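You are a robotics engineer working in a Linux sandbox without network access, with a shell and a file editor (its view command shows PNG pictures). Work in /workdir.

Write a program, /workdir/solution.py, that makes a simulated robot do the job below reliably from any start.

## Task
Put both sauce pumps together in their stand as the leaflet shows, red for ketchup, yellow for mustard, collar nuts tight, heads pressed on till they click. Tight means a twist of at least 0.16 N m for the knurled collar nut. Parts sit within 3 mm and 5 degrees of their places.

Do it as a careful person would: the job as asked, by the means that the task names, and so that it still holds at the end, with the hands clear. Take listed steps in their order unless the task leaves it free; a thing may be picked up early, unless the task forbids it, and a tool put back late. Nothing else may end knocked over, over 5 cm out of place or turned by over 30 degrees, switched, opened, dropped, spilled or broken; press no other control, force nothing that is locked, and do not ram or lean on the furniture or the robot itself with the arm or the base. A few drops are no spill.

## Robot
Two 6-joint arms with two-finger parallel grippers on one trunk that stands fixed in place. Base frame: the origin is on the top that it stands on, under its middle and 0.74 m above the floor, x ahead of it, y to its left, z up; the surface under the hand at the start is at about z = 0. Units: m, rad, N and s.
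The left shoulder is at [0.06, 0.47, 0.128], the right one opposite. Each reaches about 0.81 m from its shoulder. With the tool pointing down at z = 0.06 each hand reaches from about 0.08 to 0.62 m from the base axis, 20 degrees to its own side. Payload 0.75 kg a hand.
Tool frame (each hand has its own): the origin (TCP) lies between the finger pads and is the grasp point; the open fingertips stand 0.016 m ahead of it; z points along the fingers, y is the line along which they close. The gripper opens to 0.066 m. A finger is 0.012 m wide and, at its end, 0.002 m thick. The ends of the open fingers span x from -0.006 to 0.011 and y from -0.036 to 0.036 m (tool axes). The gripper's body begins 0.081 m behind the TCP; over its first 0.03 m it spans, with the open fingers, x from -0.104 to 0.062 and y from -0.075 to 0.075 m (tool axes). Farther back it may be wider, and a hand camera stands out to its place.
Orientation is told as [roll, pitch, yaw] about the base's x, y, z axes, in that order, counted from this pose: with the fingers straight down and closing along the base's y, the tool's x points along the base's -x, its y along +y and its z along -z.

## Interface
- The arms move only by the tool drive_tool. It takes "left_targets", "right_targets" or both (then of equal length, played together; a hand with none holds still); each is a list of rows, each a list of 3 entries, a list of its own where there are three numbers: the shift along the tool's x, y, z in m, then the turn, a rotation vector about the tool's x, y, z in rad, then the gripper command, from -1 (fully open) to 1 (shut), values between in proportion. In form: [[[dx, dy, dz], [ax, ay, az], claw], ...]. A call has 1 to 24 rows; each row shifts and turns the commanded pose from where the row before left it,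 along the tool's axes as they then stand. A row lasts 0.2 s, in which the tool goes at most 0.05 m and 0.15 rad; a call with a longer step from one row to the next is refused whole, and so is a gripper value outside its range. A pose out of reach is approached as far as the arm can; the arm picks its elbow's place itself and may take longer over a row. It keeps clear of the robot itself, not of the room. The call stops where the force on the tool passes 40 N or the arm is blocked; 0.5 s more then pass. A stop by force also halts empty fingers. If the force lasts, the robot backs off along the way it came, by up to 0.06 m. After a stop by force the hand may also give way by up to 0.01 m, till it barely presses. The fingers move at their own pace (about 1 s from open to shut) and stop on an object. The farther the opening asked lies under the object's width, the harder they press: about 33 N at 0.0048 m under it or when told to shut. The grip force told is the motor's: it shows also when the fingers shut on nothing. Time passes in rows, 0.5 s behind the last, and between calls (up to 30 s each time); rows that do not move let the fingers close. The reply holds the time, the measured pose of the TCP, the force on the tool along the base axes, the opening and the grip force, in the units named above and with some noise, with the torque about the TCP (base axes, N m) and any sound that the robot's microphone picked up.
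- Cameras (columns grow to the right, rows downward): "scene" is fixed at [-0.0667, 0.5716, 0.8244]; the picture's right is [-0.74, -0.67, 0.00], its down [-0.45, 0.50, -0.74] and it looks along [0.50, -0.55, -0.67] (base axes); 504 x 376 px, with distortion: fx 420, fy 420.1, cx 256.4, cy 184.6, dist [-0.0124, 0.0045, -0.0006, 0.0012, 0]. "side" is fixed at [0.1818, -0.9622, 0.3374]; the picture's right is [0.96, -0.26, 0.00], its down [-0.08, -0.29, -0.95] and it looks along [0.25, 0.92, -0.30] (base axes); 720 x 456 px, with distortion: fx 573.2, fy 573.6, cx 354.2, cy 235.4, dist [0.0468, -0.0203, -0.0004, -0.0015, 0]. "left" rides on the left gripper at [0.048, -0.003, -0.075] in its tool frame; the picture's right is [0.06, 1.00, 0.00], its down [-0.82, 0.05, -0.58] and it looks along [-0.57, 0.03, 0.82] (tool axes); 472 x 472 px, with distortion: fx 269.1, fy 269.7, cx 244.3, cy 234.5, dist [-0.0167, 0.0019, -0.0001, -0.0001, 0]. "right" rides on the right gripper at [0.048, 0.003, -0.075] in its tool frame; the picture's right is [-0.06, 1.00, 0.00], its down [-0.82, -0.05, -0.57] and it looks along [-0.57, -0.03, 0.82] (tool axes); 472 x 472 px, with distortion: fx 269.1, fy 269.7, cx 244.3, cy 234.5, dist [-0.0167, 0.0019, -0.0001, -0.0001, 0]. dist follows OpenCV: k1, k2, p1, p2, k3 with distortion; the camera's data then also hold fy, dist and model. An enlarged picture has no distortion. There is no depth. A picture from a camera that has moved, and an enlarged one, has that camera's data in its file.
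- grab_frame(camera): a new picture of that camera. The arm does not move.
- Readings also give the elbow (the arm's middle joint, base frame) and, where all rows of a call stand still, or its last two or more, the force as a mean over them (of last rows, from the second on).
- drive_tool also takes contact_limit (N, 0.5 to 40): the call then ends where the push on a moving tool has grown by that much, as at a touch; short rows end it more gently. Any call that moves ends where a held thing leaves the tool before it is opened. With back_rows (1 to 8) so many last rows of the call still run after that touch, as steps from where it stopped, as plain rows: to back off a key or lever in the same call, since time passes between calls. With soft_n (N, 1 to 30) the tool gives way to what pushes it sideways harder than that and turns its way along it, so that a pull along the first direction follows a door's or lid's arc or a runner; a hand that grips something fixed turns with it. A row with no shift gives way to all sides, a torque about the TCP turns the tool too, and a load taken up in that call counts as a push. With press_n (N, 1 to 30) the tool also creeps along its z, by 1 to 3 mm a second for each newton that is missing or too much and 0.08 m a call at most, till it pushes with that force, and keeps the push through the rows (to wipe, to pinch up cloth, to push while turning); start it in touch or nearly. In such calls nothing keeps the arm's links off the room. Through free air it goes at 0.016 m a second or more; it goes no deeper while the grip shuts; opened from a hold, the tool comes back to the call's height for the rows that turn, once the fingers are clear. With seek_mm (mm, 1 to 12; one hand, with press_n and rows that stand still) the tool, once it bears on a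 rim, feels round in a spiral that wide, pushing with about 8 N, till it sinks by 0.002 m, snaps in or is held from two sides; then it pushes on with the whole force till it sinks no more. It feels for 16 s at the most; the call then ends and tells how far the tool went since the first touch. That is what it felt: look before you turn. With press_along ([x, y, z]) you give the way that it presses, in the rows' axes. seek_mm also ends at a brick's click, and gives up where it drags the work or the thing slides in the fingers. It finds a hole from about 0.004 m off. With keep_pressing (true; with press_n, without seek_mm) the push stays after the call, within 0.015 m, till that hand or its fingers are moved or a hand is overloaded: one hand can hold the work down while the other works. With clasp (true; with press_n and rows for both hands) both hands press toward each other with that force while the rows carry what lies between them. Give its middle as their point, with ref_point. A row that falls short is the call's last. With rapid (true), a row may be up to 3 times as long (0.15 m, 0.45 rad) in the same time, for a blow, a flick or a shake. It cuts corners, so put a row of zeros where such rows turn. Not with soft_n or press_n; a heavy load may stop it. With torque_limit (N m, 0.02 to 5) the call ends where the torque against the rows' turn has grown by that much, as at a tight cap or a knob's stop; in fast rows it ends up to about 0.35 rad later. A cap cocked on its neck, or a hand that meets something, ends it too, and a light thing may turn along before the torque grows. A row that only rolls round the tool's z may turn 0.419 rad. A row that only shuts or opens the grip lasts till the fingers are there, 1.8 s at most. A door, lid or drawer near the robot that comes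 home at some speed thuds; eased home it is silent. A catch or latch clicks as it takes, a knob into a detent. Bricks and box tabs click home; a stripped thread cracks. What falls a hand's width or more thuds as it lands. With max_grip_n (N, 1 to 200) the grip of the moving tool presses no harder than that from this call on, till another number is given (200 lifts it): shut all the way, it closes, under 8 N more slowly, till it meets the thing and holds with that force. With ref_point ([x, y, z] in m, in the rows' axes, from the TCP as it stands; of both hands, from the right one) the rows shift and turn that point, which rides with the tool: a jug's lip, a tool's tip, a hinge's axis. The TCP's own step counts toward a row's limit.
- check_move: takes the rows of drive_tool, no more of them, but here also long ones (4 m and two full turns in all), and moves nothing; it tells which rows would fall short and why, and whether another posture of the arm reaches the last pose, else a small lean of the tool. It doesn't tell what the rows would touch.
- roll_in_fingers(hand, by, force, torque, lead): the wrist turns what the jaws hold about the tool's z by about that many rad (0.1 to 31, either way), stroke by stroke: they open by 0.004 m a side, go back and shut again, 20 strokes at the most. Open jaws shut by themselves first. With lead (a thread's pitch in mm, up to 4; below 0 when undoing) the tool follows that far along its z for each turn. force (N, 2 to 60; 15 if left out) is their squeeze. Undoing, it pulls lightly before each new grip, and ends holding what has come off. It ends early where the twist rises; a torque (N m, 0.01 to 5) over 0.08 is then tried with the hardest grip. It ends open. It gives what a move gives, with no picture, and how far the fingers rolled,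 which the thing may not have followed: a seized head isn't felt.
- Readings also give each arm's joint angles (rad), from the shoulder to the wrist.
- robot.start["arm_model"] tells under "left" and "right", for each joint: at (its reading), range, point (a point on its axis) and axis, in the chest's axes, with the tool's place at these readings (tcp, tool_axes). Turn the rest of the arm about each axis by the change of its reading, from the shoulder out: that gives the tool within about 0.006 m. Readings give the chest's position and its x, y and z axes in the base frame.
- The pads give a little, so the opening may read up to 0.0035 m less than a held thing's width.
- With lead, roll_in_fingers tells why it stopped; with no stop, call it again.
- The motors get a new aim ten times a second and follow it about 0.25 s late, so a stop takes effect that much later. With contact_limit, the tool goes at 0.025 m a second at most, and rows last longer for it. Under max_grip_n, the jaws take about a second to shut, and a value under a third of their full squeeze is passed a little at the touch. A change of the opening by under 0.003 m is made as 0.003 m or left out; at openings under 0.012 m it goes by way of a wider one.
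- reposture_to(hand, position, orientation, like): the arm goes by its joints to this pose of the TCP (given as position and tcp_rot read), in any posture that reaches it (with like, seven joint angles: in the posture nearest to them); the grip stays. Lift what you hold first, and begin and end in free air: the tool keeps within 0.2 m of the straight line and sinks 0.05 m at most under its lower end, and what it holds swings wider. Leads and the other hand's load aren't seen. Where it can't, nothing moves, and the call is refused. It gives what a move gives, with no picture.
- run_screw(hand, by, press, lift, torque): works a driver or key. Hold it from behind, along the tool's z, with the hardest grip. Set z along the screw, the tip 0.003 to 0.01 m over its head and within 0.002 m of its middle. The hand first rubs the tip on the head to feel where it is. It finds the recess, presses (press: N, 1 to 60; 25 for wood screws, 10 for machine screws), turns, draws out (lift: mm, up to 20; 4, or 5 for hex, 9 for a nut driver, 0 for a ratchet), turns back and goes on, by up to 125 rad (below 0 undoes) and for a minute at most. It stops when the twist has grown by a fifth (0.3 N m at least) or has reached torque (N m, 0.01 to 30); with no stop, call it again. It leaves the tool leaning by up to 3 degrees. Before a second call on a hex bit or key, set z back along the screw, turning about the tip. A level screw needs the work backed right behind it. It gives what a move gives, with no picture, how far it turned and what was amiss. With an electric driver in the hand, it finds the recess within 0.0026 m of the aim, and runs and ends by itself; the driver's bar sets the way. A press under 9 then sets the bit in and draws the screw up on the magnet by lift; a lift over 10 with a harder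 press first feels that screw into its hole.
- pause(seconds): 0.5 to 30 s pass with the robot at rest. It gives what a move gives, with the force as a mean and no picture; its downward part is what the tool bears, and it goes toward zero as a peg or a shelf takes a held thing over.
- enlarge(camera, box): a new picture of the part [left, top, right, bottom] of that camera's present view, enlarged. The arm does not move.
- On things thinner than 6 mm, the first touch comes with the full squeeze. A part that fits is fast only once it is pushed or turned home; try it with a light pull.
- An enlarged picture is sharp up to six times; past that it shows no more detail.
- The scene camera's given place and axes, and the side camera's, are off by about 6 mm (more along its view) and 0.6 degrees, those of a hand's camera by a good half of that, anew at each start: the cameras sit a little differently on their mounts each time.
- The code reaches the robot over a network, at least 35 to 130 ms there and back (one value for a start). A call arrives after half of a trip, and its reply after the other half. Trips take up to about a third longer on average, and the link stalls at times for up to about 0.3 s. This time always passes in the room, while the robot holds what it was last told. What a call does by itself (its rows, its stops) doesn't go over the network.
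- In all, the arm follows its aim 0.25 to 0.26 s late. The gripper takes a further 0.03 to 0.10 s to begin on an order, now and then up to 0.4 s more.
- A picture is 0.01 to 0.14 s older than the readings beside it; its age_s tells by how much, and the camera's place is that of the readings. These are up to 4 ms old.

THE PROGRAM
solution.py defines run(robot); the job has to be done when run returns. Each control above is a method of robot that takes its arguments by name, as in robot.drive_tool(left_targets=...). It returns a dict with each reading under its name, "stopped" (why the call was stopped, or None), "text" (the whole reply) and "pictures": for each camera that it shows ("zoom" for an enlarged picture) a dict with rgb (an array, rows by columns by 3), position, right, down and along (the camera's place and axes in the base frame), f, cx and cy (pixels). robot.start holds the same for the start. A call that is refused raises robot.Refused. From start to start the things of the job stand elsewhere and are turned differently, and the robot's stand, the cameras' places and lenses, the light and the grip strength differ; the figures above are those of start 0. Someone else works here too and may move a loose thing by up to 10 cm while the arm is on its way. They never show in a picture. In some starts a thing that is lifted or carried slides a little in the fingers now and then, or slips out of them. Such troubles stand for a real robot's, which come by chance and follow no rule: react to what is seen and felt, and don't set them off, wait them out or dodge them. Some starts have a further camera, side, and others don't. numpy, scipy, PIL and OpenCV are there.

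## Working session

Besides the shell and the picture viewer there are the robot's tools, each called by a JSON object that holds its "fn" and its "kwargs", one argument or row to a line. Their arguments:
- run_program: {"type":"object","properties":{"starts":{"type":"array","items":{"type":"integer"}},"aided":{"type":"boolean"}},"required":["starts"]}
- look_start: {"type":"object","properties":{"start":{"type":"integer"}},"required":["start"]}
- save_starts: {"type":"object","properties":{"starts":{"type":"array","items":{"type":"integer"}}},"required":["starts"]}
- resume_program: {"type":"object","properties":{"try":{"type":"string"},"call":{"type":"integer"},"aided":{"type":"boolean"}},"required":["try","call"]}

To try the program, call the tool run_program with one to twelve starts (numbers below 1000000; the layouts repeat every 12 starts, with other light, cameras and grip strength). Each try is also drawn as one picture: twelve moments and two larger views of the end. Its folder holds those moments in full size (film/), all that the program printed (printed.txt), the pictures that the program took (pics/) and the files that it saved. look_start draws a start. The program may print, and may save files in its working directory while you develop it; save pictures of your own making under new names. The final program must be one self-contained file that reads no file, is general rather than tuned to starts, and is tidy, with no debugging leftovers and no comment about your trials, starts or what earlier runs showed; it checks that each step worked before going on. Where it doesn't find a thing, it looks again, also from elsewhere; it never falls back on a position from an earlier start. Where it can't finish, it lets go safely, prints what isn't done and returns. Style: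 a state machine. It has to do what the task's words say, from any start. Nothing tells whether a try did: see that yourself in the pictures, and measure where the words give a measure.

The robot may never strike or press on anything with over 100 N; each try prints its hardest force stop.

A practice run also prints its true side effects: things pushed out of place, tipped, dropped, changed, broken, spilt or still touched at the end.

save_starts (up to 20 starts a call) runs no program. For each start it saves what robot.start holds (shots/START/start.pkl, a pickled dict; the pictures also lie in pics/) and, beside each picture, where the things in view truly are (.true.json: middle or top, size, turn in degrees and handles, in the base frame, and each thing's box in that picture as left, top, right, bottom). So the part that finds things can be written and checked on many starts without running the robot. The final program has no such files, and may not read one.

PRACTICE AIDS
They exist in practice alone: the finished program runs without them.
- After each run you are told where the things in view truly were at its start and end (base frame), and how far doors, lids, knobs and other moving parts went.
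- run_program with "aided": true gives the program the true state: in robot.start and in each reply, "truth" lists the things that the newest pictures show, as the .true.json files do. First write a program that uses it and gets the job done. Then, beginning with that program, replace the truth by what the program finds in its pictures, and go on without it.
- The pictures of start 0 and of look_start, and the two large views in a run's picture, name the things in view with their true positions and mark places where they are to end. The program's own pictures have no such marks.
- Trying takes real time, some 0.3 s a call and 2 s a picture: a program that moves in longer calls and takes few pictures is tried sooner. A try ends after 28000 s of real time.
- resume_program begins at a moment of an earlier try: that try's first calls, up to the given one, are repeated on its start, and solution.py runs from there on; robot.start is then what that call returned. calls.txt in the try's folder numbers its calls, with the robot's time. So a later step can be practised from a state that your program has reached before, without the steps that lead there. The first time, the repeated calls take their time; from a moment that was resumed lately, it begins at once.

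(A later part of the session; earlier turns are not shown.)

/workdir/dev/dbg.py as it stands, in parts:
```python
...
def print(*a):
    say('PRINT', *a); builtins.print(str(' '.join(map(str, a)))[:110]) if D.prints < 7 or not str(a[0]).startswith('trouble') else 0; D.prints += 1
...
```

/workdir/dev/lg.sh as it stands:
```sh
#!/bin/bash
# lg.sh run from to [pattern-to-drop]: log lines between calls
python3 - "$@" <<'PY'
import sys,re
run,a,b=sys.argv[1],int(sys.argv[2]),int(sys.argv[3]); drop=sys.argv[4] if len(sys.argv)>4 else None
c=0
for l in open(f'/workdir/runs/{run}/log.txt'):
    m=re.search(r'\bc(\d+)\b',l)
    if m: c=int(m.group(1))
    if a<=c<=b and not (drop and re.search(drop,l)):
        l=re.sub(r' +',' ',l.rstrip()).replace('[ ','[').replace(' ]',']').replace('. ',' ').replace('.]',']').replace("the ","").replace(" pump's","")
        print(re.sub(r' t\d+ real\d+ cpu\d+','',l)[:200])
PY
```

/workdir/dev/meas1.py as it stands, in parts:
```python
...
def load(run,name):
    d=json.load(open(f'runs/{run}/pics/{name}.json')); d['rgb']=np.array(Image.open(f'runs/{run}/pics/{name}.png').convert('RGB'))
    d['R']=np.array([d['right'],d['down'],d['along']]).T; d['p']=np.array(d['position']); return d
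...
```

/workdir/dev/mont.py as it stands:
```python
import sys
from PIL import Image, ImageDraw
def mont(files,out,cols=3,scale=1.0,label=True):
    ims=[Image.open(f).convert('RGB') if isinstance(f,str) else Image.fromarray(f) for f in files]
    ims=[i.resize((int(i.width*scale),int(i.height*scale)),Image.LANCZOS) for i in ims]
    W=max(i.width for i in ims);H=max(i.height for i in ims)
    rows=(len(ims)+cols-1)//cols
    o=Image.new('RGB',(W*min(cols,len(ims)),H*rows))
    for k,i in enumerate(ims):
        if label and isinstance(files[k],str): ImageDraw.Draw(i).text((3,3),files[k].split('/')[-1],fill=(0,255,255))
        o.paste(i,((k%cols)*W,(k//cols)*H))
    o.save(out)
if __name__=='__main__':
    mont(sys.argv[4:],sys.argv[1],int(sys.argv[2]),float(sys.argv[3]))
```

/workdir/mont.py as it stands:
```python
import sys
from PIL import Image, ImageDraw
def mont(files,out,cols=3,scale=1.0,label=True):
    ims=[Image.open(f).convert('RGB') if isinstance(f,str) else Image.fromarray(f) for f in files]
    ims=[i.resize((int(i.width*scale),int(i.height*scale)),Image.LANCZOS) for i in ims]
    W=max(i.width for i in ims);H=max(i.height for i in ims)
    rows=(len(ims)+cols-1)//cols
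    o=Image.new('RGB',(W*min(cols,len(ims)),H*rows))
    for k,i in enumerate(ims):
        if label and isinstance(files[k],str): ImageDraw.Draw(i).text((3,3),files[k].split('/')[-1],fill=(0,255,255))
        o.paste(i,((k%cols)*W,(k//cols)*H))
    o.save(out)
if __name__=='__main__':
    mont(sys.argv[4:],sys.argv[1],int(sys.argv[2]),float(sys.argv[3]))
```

```bash
cd /workdir && python3 mont.py v/a.png 4 0.5 runs/025_start13/ov/{0092,0093,0094,0097,0101,0102,0103,0105}.jpg; dev/lg.sh 025_start13 40 60 'drive' | grep "sc x\|si x" | cut -c1-100 | head -24; dev/lg.sh 025_start13 90 96 'jar' | cut -c1-120 | head -14;  python3 - <<'EOF'
import pickle
m=pickle.load(open('/workdir/runs/025_start13/moves.pkl','rb'))
print([(c,r['right_grip_width'],r['right_grip_force']) for c,k,a,r in m if 86<=c<=125])
EOF
```

```text
 fit c54 sc x1.2 -leaflet n316 q0.89 b8 s4.2 [-4.2 24.2 -6.8 -2.4 0 -0.9]
 fit c54 sc x1.2 -stand n311 q0.47 b2 s3.9 [24.7 -6.7 -4.3 0.2 1.2 -0.4]
 fit c54 sc x1.2 yjar n210 q0.38 b3 s3.2 [19.7 -5.4 2.9 0.2 0.7 -0.2]
 fit c54 sc x1.2 rjar n198 q0.72 b3 s5.1 [9.4 -18.4 -34.3 0.4 0.8 -0.3]
 fit c54 sc x1.2 ylid n182 q0.54 b1 s2.2 [3.7 1.4 5.2 0.1 0.2 -0.1]
 fit c54 sc x1.2 rlid n182 q0.76 b1 s5.3 [-4.9 -4.1 -2.4 0.2 -0.2 -0.1]
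 fit c54 sc x1.2 rrack n130 q0.63 b1 s1.4 [-1.4 -0 1.4 0.1 0.1 0]
 fit c54 sc x1.2 yrack n137 q0.42 b1 s0.4 [0.3 -0.4 0.2 0 -0 0]
 fit c54 sc x1.2 rnut n114 q0.89 b1 s5.8 [-5.5 -3 3 0.1 -0 -0]
 fit c54 sc x1.2 ynut n114 q0.31 b1 s3.2 [2.4 -3 2.5 -0 -0.1 0.1]
 fit c54 sc x1.2 rhead n97 q0.79 b0 s4.3 [-3.3 -2.8 3.2 0.1 -0.1 -0]
 fit c54 sc x1.2 yhead n105 q0.27 b1 s0.7 [0.6 0 1.6 0 0 0]
 fit c55 si x1.2 -leaflet n296 q0.89 b8 s1.4 [-13.1 -3 -3.6 -0.1 -0.7 -0.3]
 fit c55 si x1.2 -stand n347 q0.83 b1 s3.1 [3 -0.7 2 -0.2 -0.3 0.1]
 fit c55 si x1.2 yjar n181 q0.86 b1 s1.8 [1.4 -0.7 1.1 -0.1 -0.2 0.1]
 fit c55 si x1.2 rjar n29 q0.67 b1 s0.4 [-0.1 -0.3 0.4 0 -0 0]
 fit c55 si x1.2 ylid n168 q0.79 b1 s3.0 [1 2.2 0.9 0.2 0 -0.2]
 fit c55 si x1.2 rlid n81 q0.65 b1 s1.0 [0.4 -0.5 0.5 0 0.1 0.1]
 fit c55 si x1.2 rrack n90 q0.86 b0 s0.7 [0.2 -0.6 -0.4 0.1 0 0]
 fit c55 si x1.2 yrack n132 q0.89 b1 s1.0 [0.5 -0.4 -1.3 0 -0.1 -0.1]
 fit c55 si x1.2 ynut n114 q0.80 b1 s0.6 [-0.5 -0.3 -2.7 0 0 0]
 fit c55 si x1.2 rhead n90 q0.47 b1 s1.5 [-0.5 -1.2 1.4 -0 0.1 0.1]
 fit c55 si x1.2 yhead n102 q0.88 b1 s2.1 [0 0.1 -0.5 -0.1 0.9 0.5]
 c90 r drive2 [110.8 -111.6 38.1] miss [2 -0.4 3.8] F [0 0.4 2.2] w 2.2
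 fit c91 ri x1.0 -stand n173 q0.88 b2 s1.1 [-0.3 -0.1 0.1 0.2 -0.1 -0.1]
 LOOK c91 ri stand:0.88
 fit c92 ri x1.7 -stand n176 q0.87 b1 s1.8 [-0 0.1 0.1 0.2 -0.2 -0.1]
 fit c93 si x3.3 -stand n337 q0.87 b1 s2.7 [-0 0.6 2.3 -0.2 -0.1 0.2]
 fit c94 sc x3.2 -stand n264 q0.31 b1 s4.4 [-2.7 -1.5 -2.9 -0.2 0.4 0.2]
 fit c92 ri x1.7 -stand n176 q0.87 b28 s1.7 [-0 0.1 0.1 0.2 -0.3 -0.1]
 fit c93 si x3.3 -stand n337 q0.87 b1 s2.6 [-0.1 0.7 2.2 -0.2 -0.1 0.2]
 fit c94 sc x3.2 -stand n264 q0.31 b1 s4.3 [-2.7 -1.5 -2.8 -0.2 0.4 0.3]
 fit c93 si x3.3 -stand n337 q0.85 b12 s0.7 [0.9 0.2 -1 -0 0.3 0.1]
 fit c94 sc x3.2 -stand n264 q0.30 b1 s3.5 [-2.1 -1.7 -1.7 -0.2 0.1 0.3]
 fit c92 ri x1.7 -stand n177 q0.87 b2 s2.3 [0.9 -0 0.1 0.2 -0.1 -0.3]
 fit c94 sc x3.2 -stand n264 q0.83 b12 s6.1 [2.5 -7.9 17.1 0.6 -0.4 1]
 fit c92 ri x1.7 -stand n133 q0.27 b2 s4.7 [-3.4 0.2 -0.4 0.1 0.3 -0.3]
[(87, 0.0022, 29.5), (88, 0.0022, 29.5), (90, 0.0022, 29.5), (95, 0.0, 23.4), (96, 0.0, 23.6), (98, 0.0, 23.6), (99, 0.0, 23.9), (107, 0.0, 23.5), (109, 0.0, 23.2), (110, 0.0, 23.6), (118, 0.0, 23.6), (120, 0.0, 23.0), (121, 0.0, 23.1)]
```

View /workdir/v/a.png

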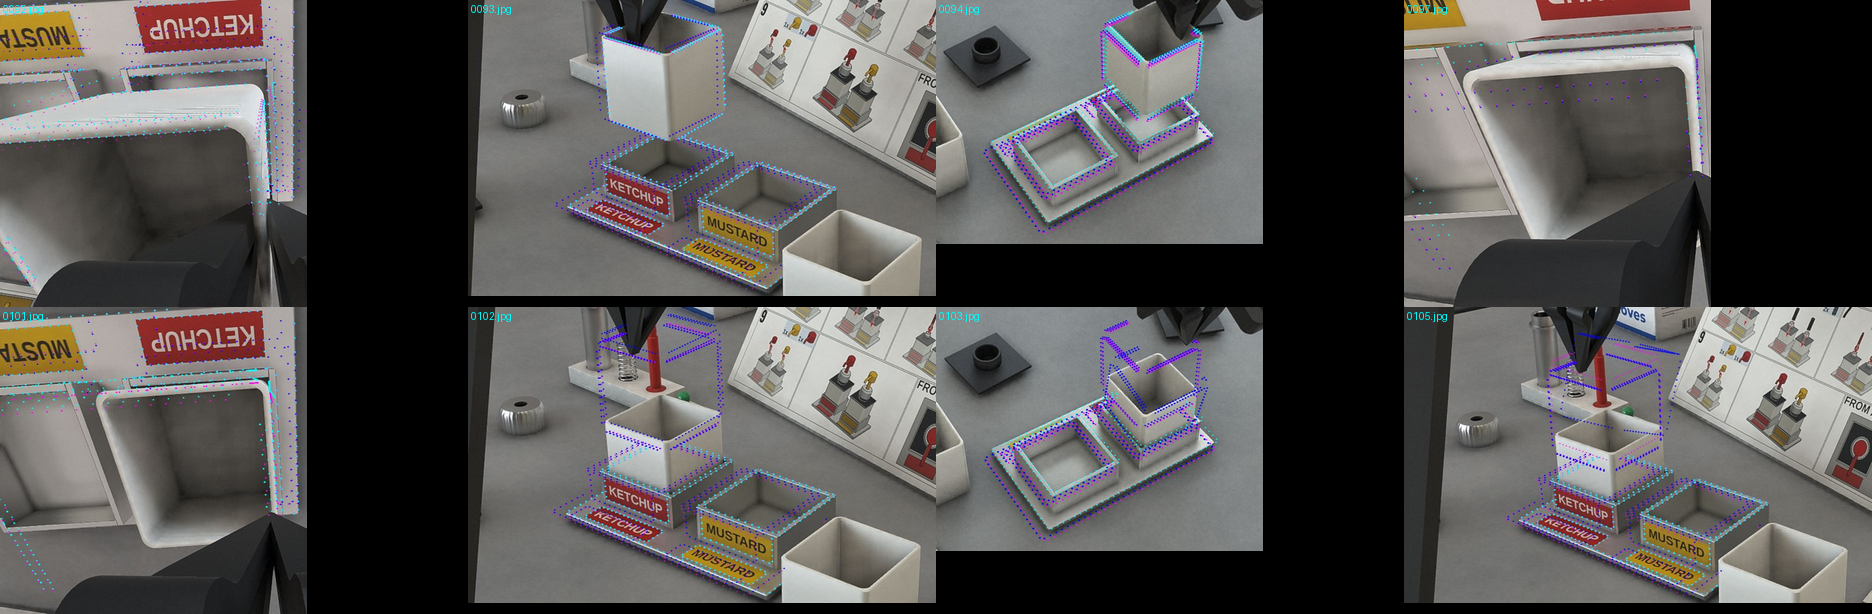

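```bash
cd /workdir; grep "find the leaflet" runs/025_start*/log.txt runs/021_start*/log.txt | cut -c5-120; for s in 12 18 19 20 22; do grep "\-leaflet" runs/025_start$s/log.txt | grep " sc x\| si x" | head -2 | cut -c1-100; done;  dev/lg.sh 025_start13 1770 1866 'fit c|drive' | cut -c1-150 | head -40; python3 mont.py v/a.png 2 1.2 runs/025_start13/ov/{0054,0055}.jpg
```

```text
/025_start12/log.txt:   find the leaflet 14 True [ 565.5 -271.9    0. ] yaw -94 lean 0 cpu 3.2
/025_start13/log.txt:   find the leaflet 14 False [0. 0. 0.] yaw 0 lean 0 cpu 3.5
/025_start13/log.txt:   find the leaflet 26 True [ 583.3 -154.7    0. ] yaw -90 lean 0 cpu 5.0
/025_start14/log.txt:   find the leaflet 14 True [523.4 -74.4   0. ] yaw -93 lean 0 cpu 3.5
/025_start15/log.txt:   find the leaflet 14 True [312.4 -58.6  -0. ] yaw -85 lean 0 cpu 3.3
/025_start16/log.txt:   find the leaflet 14 False [0. 0. 0.] yaw 0 lean 0 cpu 3.4
/025_start17/log.txt:   find the leaflet 14 False [0. 0. 0.] yaw 0 lean 0 cpu 3.4
/025_start17/log.txt:   find the leaflet 26 True [ 562.1 -128.8    0. ] yaw -92 lean 0 cpu 5.0
/025_start18/log.txt:   find the leaflet 14 True [ 539.4 -292.1    0. ] yaw -90 lean 0 cpu 3.3
/025_start19/log.txt:   find the leaflet 14 False [0. 0. 0.] yaw 0 lean 0 cpu 3.4
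/025_start19/log.txt:   find the leaflet 26 True [513.1 -99.5  -0. ] yaw -93 lean 0 cpu 5.4
/025_start20/log.txt:   find the leaflet 14 True [ 561.8 -226.2    0. ] yaw -84 lean 0 cpu 3.4
/025_start21/log.txt:   find the leaflet 14 True [ 528.8 -189.7    0.1] yaw -95 lean 0 cpu 3.5
/025_start22/log.txt:   find the leaflet 14 True [ 561.6 -140.2    0. ] yaw -90 lean 0 cpu 3.4
/025_start23/log.txt:   find the leaflet 14 True [ 599.6 -175.3    0. ] yaw -99 lean 0 cpu 3.3
/021_start10/log.txt:   find the leaflet 14 True [ 559.2 -139.2    0.1] yaw -89 lean 0 cpu 2.8
/021_start11/log.txt:   find the leaflet 14 False [0. 0. 0.] yaw 0 lean 0 cpu 3.0
/021_start11/log.txt:   find the leaflet 26 True [ 597.7 -176.2    0. ] yaw -99 lean 0 cpu 4.6
/021_start6/log.txt:   find the leaflet 14 True [ 539.  -293.3    0.1] yaw -89 lean 0 cpu 2.9
/021_start7/log.txt:   find the leaflet 14 True [ 515.3 -102.6    0.1] yaw -94 lean 0 cpu 3.0
/021_start8/log.txt:   find the leaflet 14 True [ 559.3 -221.3    0. ] yaw -83 lean 0 cpu 2.7
/021_start9/log.txt:   find the leaflet 14 True [ 521.5 -182.4    0. ] yaw -94 lean 0 cpu 2.8
   fit c31 sc x1.4 -leaflet  n194 q0.88 b9 s1.2 [-5.  -2.8  0.9 -0.2  0.   0.3]
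   fit c32 si x1.1 -leaflet  n68 q0.97 b15 s1.0 [-8.4  3.9  1.9 -0.2 -0.3 -0.2]
   fit c31 sc x1.1 -leaflet  n316 q0.80 b7 s2.2 [ 7.3 -0.8 -3.7 -0.1 -0.3 -0.9]
   fit c32 si x1.3 -leaflet  n198 q0.91 b11 s1.8 [ 1.6  1.6 -1.6 -0.7  0.4 -0.1]
   fit c55 sc x1.8 -leaflet  n316 q0.85 b10 s3.0 [-16.4 -29.4  14.2   0.3  -0.6  -0.4]
   fit c56 si x1.2 -leaflet  n294 q0.82 b9 s0.9 [ 8.4 -2.4 -4.8  0.1  0.5  0.2]
   fit c55 sc x1.1 -leaflet  n316 q0.84 b9 s2.2 [ -4.5  -8.4 -11.6   0.5  -0.7   0.2]
   fit c56 si x1.2 -leaflet  n240 q0.90 b10 s0.6 [-0.   0.3  1.1 -0.1  0.2 -0.1]
   fit c31 sc x1.4 -leaflet  n316 q0.71 b9 s3.0 [-19.6 -13.8   5.   -0.1  -1.2   0.1]
   fit c32 si x1.2 -leaflet  n310 q0.91 b9 s0.8 [-5.8  3.2 -3.8 -0.2 -0.1 -0. ]
 LOOK c1772 ri+si+le stand:0.73 jar:0.82 lid:0.93 barrel:- piston:0.88 head:0.77
STATE let_go c1772 yellow head h-6 inhand [0.4 0.1 -1.6 0.2 1.6 -0.3] lean 0.6 miss [-0.5 -0 1.5] tilt 2
STATE verify c1774 yellow head
 LOOK c1777 ri+si+sc stand:0.69 jar:0.81 lid:0.47 barrel:- piston:0.78 head:0.52
 RESULT yellow head [-0.8 -2.3 86] lean 7.1
PRINT trouble: yellow head doesn't sit right
STATE recover c1777 yellow head
STATE choose c1780
STATE reach c1780 yellow head right tilt 6 az 31 -> yellow piston
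 LOOK c1783 ri stand:0.88
 LOOK c1784 ri stand:0.78 jar:0.77 lid:0.88 barrel:- piston:- head:0.71
 LOOK c1787 ri stand:0.81 jar:- lid:0.89 barrel:- piston:- head:0.73
 LOOK c1792 ri stand:0.78 jar:- lid:0.88 barrel:- piston:- head:0.69
STATE grasp c1792 yellow head
 LOOK c1795 ri head:0.77
STATE carry c1795 yellow head h-6 inhand [0.5 0.3 2.9 -1.1 0.9 0.4] lean 5.1 miss [-0.8 1.2 44.5] tilt 6
 LOOK c1797 ri stand:0.81
 LOOK c1800 ri+si+sc stand:0.41 jar:0.78 lid:0.00 barrel:- piston:0.00 head:0.68
 LOOK c1803 ri+si+sc stand:0.42 jar:0.86 lid:0.00 barrel:- piston:0.34 head:0.50
 LOOK c1808 ri+si+sc stand:0.73 jar:- lid:0.00 barrel:- piston:0.44 head:0.49
STATE line_up c1808 yellow head h12 inhand [0.2 0.2 4.2 -0.7 4.3 -0.2] lean 0.3 miss [-1.4 0.4 -0.2] tilt 4
 LOOK c1812 ri+si+sc stand:0.41 jar:- lid:0.00 barrel:- piston:0.45 head:0.48
STATE lower c1812 yellow head
 LOOK c1817 ri+si+sc stand:0.68 jar:- lid:0.00 barrel:- piston:0.55 head:0.46
STATE line_up c1817 yellow head h3 inhand [0.4 0.1 3.8 -0.4 2.6 0.2] lean 1.6 miss [-0.5 0.5 -0.4] tilt 4
 LOOK c1822 ri+si+le stand:0.74 jar:0.57 lid:0.00 barrel:- piston:0.00 head:0.74
 LOOK c1825 ri+si+le stand:0.85 jar:0.73 lid:0.00 barrel:- piston:0.00 head:0.74
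PRINT trouble: yellow piston is not where it was
STATE recover c1825 yellow head
STATE search c1827 yellow head
 recheck stand 2 True [400 -195.7 -0.1] yaw -75 lean 1 cpu 0.1
 recheck yellow piston 2 False [427.5 -246.6 77.7] yaw -74 lean 2 cpu 0.0
 find yellow piston 2 False [427.5 -246.6 77.7] yaw -74 lean 2 cpu 0.1
 recheck stand 10 True [400 -195.9 -0.1] yaw -75 lean 1 cpu 0.3
 recheck yellow piston 10 False [427.5 -246.7 77.7] yaw -74 lean 2 cpu 0.1
 find yellow piston 10 False [427.5 -246.7 77.7] yaw -74 lean 2 cpu 1.1
 NOTE c1864 ['heard: thud', 'stopped in row 10 (right hand): held thing left tool; commanded pose is now measured one']
PRINT trouble: right arm was stopped: stopped in row 10 (right hand): held thing left tool; commanded pose is now measured one
STATE recover c1864 yellow head
```

View /workdir/v/a.png

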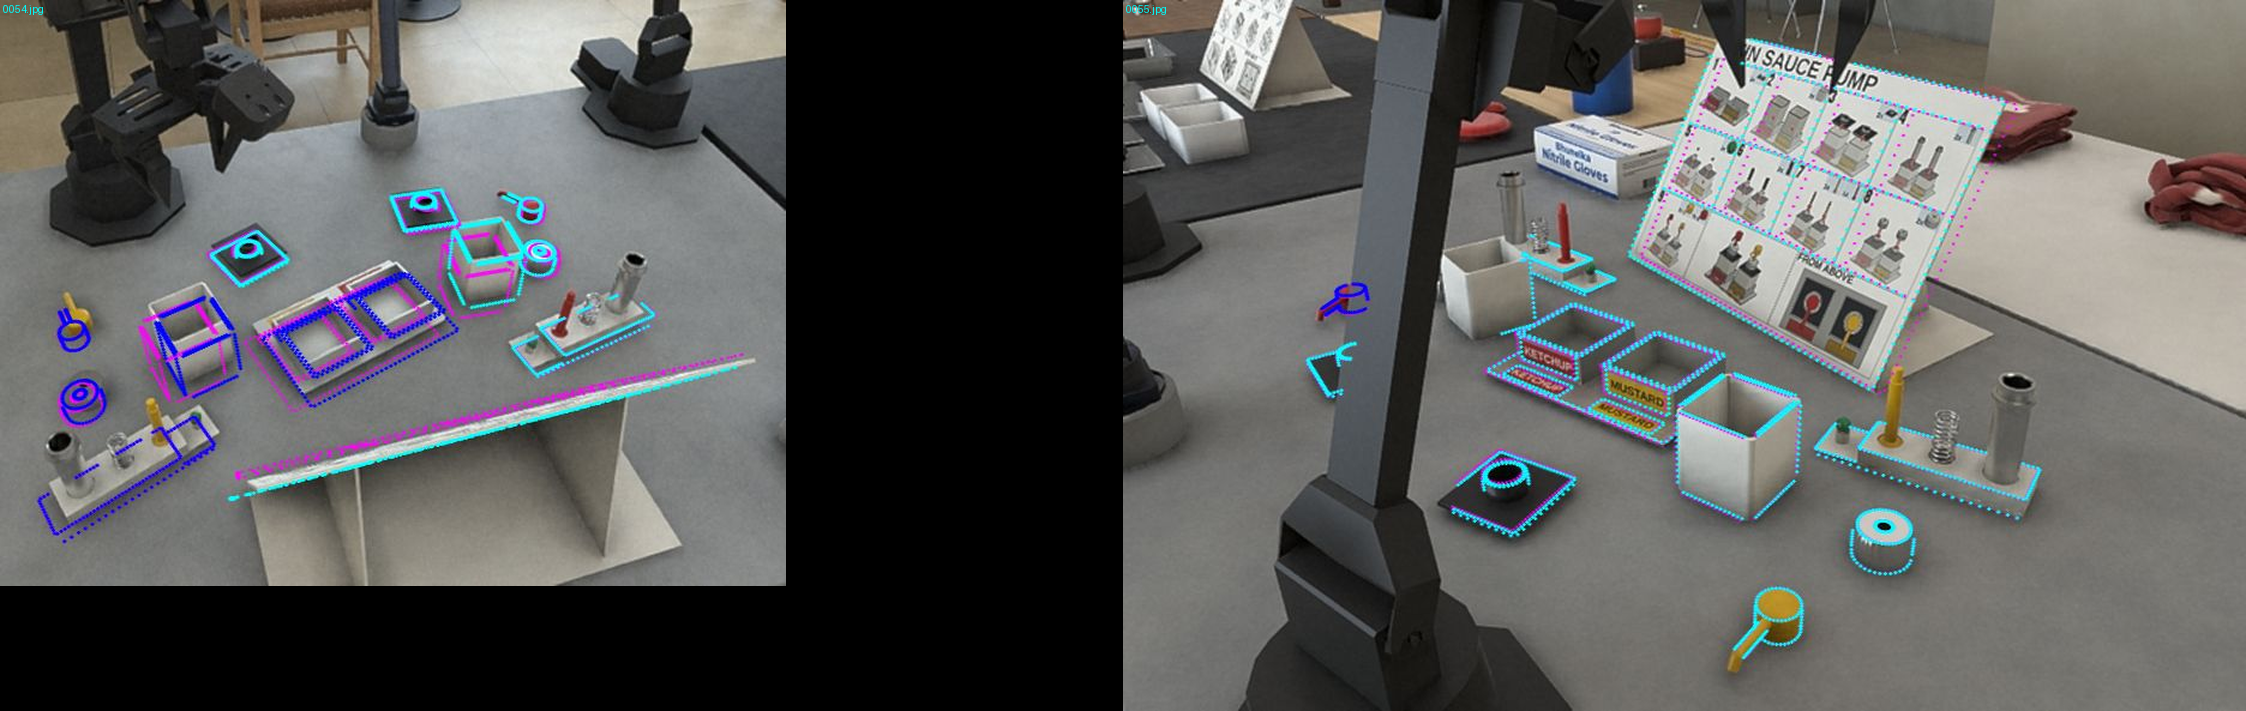

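```bash
cd /workdir; dev/lg.sh 025_start12 148 166 'fit c' | cut -c1-140; echo; n=$(grep -n "fingers don't hold" runs/025_start19/log.txt | head -1 | cut -d: -f1); sed -n "$((n-22)),$((n+40))p" runs/025_start19/log.txt | grep -v "fit c" | sed 's/  */ /g; s/the //g; s/ t[0-9]* real[0-9]* cpu[0-9]*//' | cut -c1-140
```

```text
 LOOK c148 ri lid:0.94
 c149 r drive2 [-0.9 0.3 -17] miss [0.1 -0.3 0.4] F [-0.1 2.1 2.7] w 55.5
 LOOK c150 ri lid:0.96
STATE grasp c150 red lid
 c152 r drive3 [-0.1 0 39.9] miss [-0.5 -1 -3.9] F [0.6 -0.2 -4.7] w 34.8
 LOOK c153 ri lid:0.93
STATE carry c153 red lid h-7 inhand [-0.6 -0 -2 0 -0.2 -0.4] lean 0.3 miss [-167.7 116.9 -45.9] tilt 0
 NOTE c154 ['stopped in row 5 (right hand): held thing left tool; commanded pose is now measured one']
PRINT trouble: right arm was stopped: stopped in row 5 (right hand): held thing left tool; commanded pose is now measured one
STATE recover c154 red lid
 c157 r drive2 [-0.1 0 30] miss [-0.5 -0.3 3.4] F [-2.4 -4.4 -4.8] w 56.4
STATE search c158 red lid
 c159 r drive1 [-21.7 -6.9 63.7] miss [-0.2 -0.4 0.1] F [-1.4 -5.9 -5.2] w 66.0
 c161 r drive1 [9 -12.1 -0.9] miss [-1.3 -1.4 6.9] F [5.5 13.3 6.5] w 66.0
 recheck red lid 2 True [232.1 20.9 0] yaw -89 lean 0 cpu 0.1
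STATE choose c162
STATE reach c162 red lid right tilt 0 az 61 -> red jar
 c164 r drive1 [-19.4 53.5 -115] miss [0.2 -0.2 4.4] F [0.8 -0.4 2.6] w 55.9
 LOOK c165 ri stand:0.93 head:0.96 lid:0.95
 LOOK c166 ri lid:0.97

 RESULT yellow pump's lid [ 0.5 0.6 73. ] lean 0.3
 TRUTH jar lid [ 294. -237. 96.] yaw 5.0 tilt 0 | mine [ 292.7 -237.1 81.8] yaw -85.2 lean 0.2 stand [-85.0]
STATE choose c309 
STATE reach c309 red pump's barrel left tilt 10 az -53 -> [225. 0.]
 c311 r drive1 [ 7.9 -301.1 169.6] miss [ 2.9 -1.1 0.6] F [ 2.1 0. -2.1] w 46.9
 c313 l drive1 [ 150.1 -462.6 -170.3] miss [-0.1 -0.5 2.8] F [-7.5 7.6 -2.7] w 48.0
 LOOK c314 le rack:0.88 nut:- leaflet:0.89
 LOOK c315 le rack:0.76 barrel:0.82
 c316 l drive2 [ -0.5 0.8 -25.8] miss [-0.8 1.4 -1.9] F [ 9. -9.8 1.3] w 48.0
 c317 l drive1 [ 0.8 -1.6 1.9] miss [0.6 0.1 2.5] F [-3.8 5.2 0. ] w 48.0
 LOOK c318 le rack:0.79 barrel:0.79
 c319 l drive1 [ -0. -0.4 -13.5] miss [-0.4 0.2 -1.8] F [ 1.1 -1.2 2.2] w 48.0
 LOOK c320 le rack:0.84 barrel:0.75
STATE grasp c320 red pump's barrel 
PRINT trouble: fingers don't hold red pump's barrel
STATE recover c321 red pump's barrel 
 c324 l drive2 [ 0.1 0. 30. ] miss [ 0.6 -0.9 1.6] F [ 0.6 -0.5 -3.9] w 47.5
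STATE search c325 red pump's barrel 
 c326 l drive1 [-21.3 69.3 119.3] miss [ 0.1 -2.4 -1.5] F [ 1.2 -1.6 -3.1] w 65.6
 c328 l drive1 [-39.1 -28.7 0.6] miss [-1.4 0.4 -1.5] F [ 5. -6.1 1.8] w 65.6
 recheck red pump's barrel 2 True [448.9 71. 0. ] yaw -98 lean 0 cpu 0.1
STATE choose c329 
STATE reach c329 red pump's barrel right tilt 30 az 52 -> red pump's lid
 c331 l drive1 [-82.2 423.5 56.5] miss [ 1.1 -0.5 -0.1] F [4.7 2.5 2.6] w 65.6
 c333 r drive1 [ 142.9 604.3 -172.3] miss [-0.7 0.9 7.7] F [2.4 2.1 1.8] w 46.9
 LOOK c334 ri rack:0.90 nut:- leaflet:0.91 barrel:0.77
 LOOK c335 ri barrel:0.86
PRINT trouble: no room to take red pump's barrel this way
STATE recover c335 red pump's barrel 
STATE choose c337 
STATE reach c337 red pump's barrel left tilt 10 az -46 -> [200. 0.]
 c340 r drive1 [-146.7 -607.1 168.1] miss [ 1.8 -0.1 -2.2] F [ 4.2 -1.7 2.1] w 46.9
 c342 l drive1 [ 147.1 -459. -171.3] miss [-0.1 -0.1 3.4] F [-7. 7.8 -1.8] w 47.5
 LOOK c343 le rack:0.87 nut:- leaflet:0.93 barrel:0.70
 LOOK c344 le barrel:0.80
 c345 l drive2 [ -1.4 -4.5 -24.6] miss [0.7 0.6 1.7] F [-0.3 -0.5 2.3] w 47.5
 LOOK c346 le barrel:0.80
 c347 l drive1 [ -0.8 -0.4 -11.1] miss [-0.7 -1.1 -3.9] F [ 2. -1.4 1.9] w 47.5
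 c348 l drive1 [0.8 1.1 3.7] miss [-0.1 -0.4 -1.2] F [-1.2 0.2 -3.6] w 47.5
 LOOK c349 le barrel:0.78
STATE grasp c349 red pump's barrel 
 c351 l drive3 [-0.1 -0.1 40.8] miss [-0.3 0.5 2.7] F [-5. 3.9 -4. ] w 27.3
```

```bash
cd /workdir && grep "STATE\|PRINT\|find\|recheck\|TRUTH" runs/025_start22/log.txt | awk '/STATE reach.*red pump.s lid/{f=1} /STATE reach.*barrel/{f=0} f' | grep -v "STATE lower\|STATE choose\|STATE grasp" | sed "s/  */ /g; s/the //g; s/ pump's//; s/ t[0-9]* real[0-9]* cpu[0-9]*//; s/STATE //; s/\[ /[/g" | cut -c1-125
```

```text
reach c175 red lid right tilt 0 az 56 -> red pump's jar
carry c188 red lid h-7 inhand [-0.9 0. -1.2 -0.1 -0.1 -0.5] lean 0.3 miss [-121.2 144.1 -45.4] tilt 0
line_up c198 red lid h12 inhand [-0.9 0. -1.2 -0.1 -0.2 -0.6] lean 0.2 miss [0.6 -0.1 0. ] tilt 0
line_up c203 red lid h3 inhand [-0.8 -0. -1.3 -0.1 -0.2 -0.6] lean 0.3 miss [-1. 0.3 -0.4] tilt 1
back_off c228 red lid h3 inhand [-1.1 -0.2 -1.4 0.8 -0.7 -0.7] lean 1.4 miss [1.7 1.5 -5.3] tilt 0
line_up c232 red lid h3 inhand [-1.2 -0.2 -1.4 0.8 -0.8 -0.7] lean 1.4 miss [0.8 3.4 4.7] tilt 0
back_off c244 red lid h3 inhand [-0.4 -0.4 -1.5 1.3 1.6 -1.3] lean 1.8 miss [0.2 -0.4 -5.2] tilt 1
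line_up c248 red lid h3 inhand [-0.4 -0.4 -1.6 1.4 1.5 -1.3] lean 1.9 miss [-0.4 -0. 2.5] tilt 1
back_off c259 red lid h3 inhand [-0.3 -0.4 -1.5 1.3 1.9 -1.4] lean 0.4 miss [0.7 -0.9 -4.6] tilt 3
line_up c263 red lid h3 inhand [-0.1 -0.4 -1.8 1.3 1.8 -1.4] lean 0.4 miss [1.1 0. 2.9] tilt 3
back_off c276 red lid h3 inhand [-0.1 -0.4 -1.5 1.2 2.6 -1.6] lean 0.2 miss [0.5 -0.6 -4.7] tilt 3
line_up c280 red lid h3 inhand [-0.1 -0.4 -1.5 1.2 2.7 -1.6] lean 0.3 miss [-1. -2.1 0.8] tilt 3
back_off c293 red lid h3 inhand [0. -0.3 -1.5 1.3 3.1 -1.6] lean 0.2 miss [1.1 0.6 -3. ] tilt 4
PRINT trouble: red lid catches on its way in
recover c293 red lid 
carry c295 red lid h3 inhand [0. -0.3 -1.5 1.3 3.1 -1.6] lean 0.1 miss [2.1 1.1 25.2] tilt 3
line_up c305 red lid h12 inhand [0. -0.3 -1.5 1.2 3.1 -1.6] lean 0.6 miss [0.3 0.4 0.5] tilt 4
line_up c310 red lid h3 inhand [-0. -0.4 -1.5 1.1 3. -1.7] lean 0.7 miss [0.3 -0.2 0.3] tilt 4
let_go c318 red lid h-7 inhand [0.3 -0.3 -1.6 0.8 3.8 -2. ] lean 0.4 miss [0.2 -0.2 0.3] tilt 4
verify c320 red lid 
 TRUTH jar lid [275. -130. 96.] yaw -75.0 tilt 0 | mine [274. -129.6 81.6] yaw -75.2 lean 0.1 stand [-76.0]
reach c323 yellow lid right tilt 0 az 30 -> yellow pump's jar
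PRINT trouble: yellow lid is not where it was
recover c332 yellow lid 
search c336 yellow lid 
 recheck yellow lid 2 False [203.1 -410.7 -0. ] yaw 15 lean 0 cpu 0.1
 find yellow lid 2 True [260.3 -435.6 0. ] yaw 11 lean 0 cpu 0.1
reach c340 yellow lid right tilt 0 az 26 -> yellow pump's jar
carry c354 yellow lid h-7 inhand [-0.7 -0. 0.6 0.1 -0. -0.2] lean 0.2 miss [-40.5 -197.1 -44. ] tilt 0
line_up c363 yellow lid h12 inhand [-0.9 0. 0.8 0.1 -0.1 -0.2] lean 0.4 miss [-0.6 0. 0.9] tilt 0
line_up c368 yellow lid h3 inhand [-1. 0. 0.9 0.1 -0.1 -0.2] lean 0.3 miss [-0.8 1.1 0.1] tilt 0
back_off c382 yellow lid h3 inhand [-0.9 0. 0.9 -0. 0.3 -0.3] lean 0.2 miss [-0.7 1.8 -4.4] tilt 0
line_up c386 yellow lid h3 inhand [-1. 0. 0.9 -0. 0.1 -0.2] lean 0.2 miss [-1.4 1.8 2.4] tilt 0
back_off c398 yellow lid h3 inhand [-0.9 0. 0.9 -0. 0.2 -0.4] lean 0.6 miss [0.7 -0.1 -4.7] tilt 1
line_up c402 yellow lid h3 inhand [-0.8 0. 0.8 -0. 0.1 -0.4] lean 0.5 miss [0. -1.2 1. ] tilt 0
let_go c423 yellow lid h-7 inhand [-0.8 -0. 0.8 0.1 0.4 -0.4] lean 0.9 miss [0.1 0.3 -0.2] tilt 1
verify c425 yellow lid 
 TRUTH jar lid [303. -238. 96.] yaw -76.0 tilt 0 | mine [300.7 -237.8 81.6] yaw -75.6 lean 0.2 stand [-76.0]
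```

```bash
cd /workdir && python3 - <<'EOF'
import pickle
m=pickle.load(open('/workdir/runs/025_start19/moves.pkl','rb'))
print([(c,r['left_grip_width']) for c,k,a,r in m if 319<=c<=322])
EOF
dev/lg.sh 025_start22 203 259 'fit c|LOOK|STATE lower' | cut -c1-100; dev/lg.sh 025_start22 310 318 'fit c|LOOK|STATE' | cut -c1-100;  python3 mont.py v/a.png 3 0.62 runs/025_start22/ov/{0242,0243,0244,0274,0275,0276}.jpg
```

```text
[(319, 0.048), (321, 0.0326), (322, 0.0326)]
STATE line_up c203 red lid h3 inhand [-0.8 -0 -1.3 -0.1 -0.2 -0.6] lean 0.3 miss [-1 0.3 -0.4] tilt 
 c204 r drive1 [0.9 -0.2 0.5] miss [-1 0.3 -1.5] F [-2.2 -4.8 -1.7] w 34.8
 c205 r drive1 [1 -0.2 1.5] miss [-0.9 0.4 -1.1] F [-2.3 -6.3 -1.6] w 34.8
 c206 r drive1 [0.9 -0.4 1.1] miss [-1.1 0.3 -0.1] F [-3.3 -4.9 -3.3] w 34.8
 c207 r drive1 [1 -0.4 0.1] miss [-0.4 0.8 -0.1] F [2.6 6.4 -1.6] w 34.8
 c211 r drive1 [0.5 -0.9 0.6] miss [0.1 1.2 0.6] F [4.9 7.6 0.2] w 34.8
 c212 r drive1 [-0.1 -1.3 -0.6] miss [-0.9 -0 -0.2] F [3.8 7.8 -0.1] w 34.8
 c213 r drive1 [0.9 0 0.2] miss [0.6 -0.6 -0.3] F [1.8 2 -2] w 34.8
 c214 r drive1 [-0.7 0.6 0.3] miss [0.7 -0.6 -0.3] F [-1.7 -1.7 -4.4] w 34.8
 c218 r drive1 [-0.7 1.5 0.3] miss [0.1 -0.1 0.5] F [-3.1 -4.1 -1.8] w 34.8
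 c222 r drive1 [-0.1 0.8 -3.5] miss [0.4 0.1 2.8] F [-3.5 -4 -0.4] w 34.8
 c223 r drive1 [-0.4 -0.1 -6.3] miss [1.6 0.8 2.8] F [-0.4 -1.1 4.6] w 34.8
 c224 r drive1 [-2.6 -1.3 -6.3] miss [2.9 1.7 5.2] F [0.4 1.5 12.7] w 34.8
 c225 r drive1 [0 0 0] miss [0 0 0] F [-1.8 -2.4 6.5] w 34.8
STATE back_off c228 red lid h3 inhand [-1.1 -0.2 -1.4 0.8 -0.7 -0.7] lean 1.4 miss [1.7 1.5 -5.3] ti
 c229 r drive1 [-0.1 0 7.3] miss [-0.4 0.7 1.3] F [1.3 1.8 -3] w 34.8
STATE line_up c232 red lid h3 inhand [-1.2 -0.2 -1.4 0.8 -0.8 -0.7] lean 1.4 miss [0.8 3.4 4.7] tilt
 c233 r drive1 [-0.1 -3.3 -4.6] miss [0.6 -0.6 1.3] F [0.3 0 3] w 34.8
 c234 r drive1 [-0.6 0.5 -1.4] miss [0.5 -0.2 -0.5] F [0 -0.2 2.6] w 34.8
 c235 r drive1 [-0.5 0.3 0.5] miss [-0 0 -0.5] F [-0.3 0.1 -0.1] w 34.8
 c239 r drive1 [-0.1 0.3 -3.1] miss [0.4 0.4 1] F [0.2 0.9 1.9] w 34.8
 c240 r drive1 [-0.5 -0.7 -4.2] miss [0.8 1.2 2.9] F [1 3.2 8.5] w 34.8
 c241 r drive1 [-0 -0 0] miss [-0.2 0.3 -0] F [-2.6 -3.2 1.5] w 34.8
STATE back_off c244 red lid h3 inhand [-0.4 -0.4 -1.5 1.3 1.6 -1.3] lean 1.8 miss [0.2 -0.4 -5.2] ti
 c245 r drive1 [-0.1 0 7.3] miss [-0.9 -0.3 -1] F [0.8 1 -5.3] w 34.8
STATE line_up c248 red lid h3 inhand [-0.4 -0.4 -1.6 1.4 1.5 -1.3] lean 1.9 miss [-0.4 -0 2.5] tilt 
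 c249 r drive1 [0.5 -2 -2.4] miss [-1.1 1 -0.5] F [5.4 7.9 -0.7] w 34.8
 c250 r drive1 [1.1 -1 0.5] miss [-0.1 0.4 -0.3] F [5.1 7.4 -0.4] w 34.8
 c254 r drive1 [0.1 0.9 -3] miss [0.5 -0.3 0.8] F [-2.1 -3.4 0.8] w 34.8
 c255 r drive1 [-0.8 0.5 -3.9] miss [1.1 0 3.8] F [0.7 0.6 8.6] w 34.8
 c256 r drive1 [0 -0 0] miss [0.1 0.1 0.1] F [-1.6 -1.9 4.3] w 34.8
STATE back_off c259 red lid h3 inhand [-0.3 -0.4 -1.5 1.3 1.9 -1.4] lean 0.4 miss [0.7 -0.9 -4.6] ti
 c311 r drive1 [-0.4 0.4 -3.4] miss [0.7 0 1] F [0 1.6 3.2] w 34.8
 c312 r drive1 [-1.1 -0.2 -4.4] miss [-0.2 -0.1 0.1] F [0.2 1.7 1] w 34.8
 c313 r drive1 [0.4 0.3 -3.5] miss [0.7 0.1 1.1] F [0.1 0.2 4.5] w 34.8
 c314 r drive1 [-1.1 -0.2 -3.1] miss [1.3 0.3 2.5] F [0 1.5 8.3] w 34.8
 c315 r drive1 [0 -0 0] miss [-0.1 0.1 -0] F [0.3 1.3 5.6] w 34.8
```

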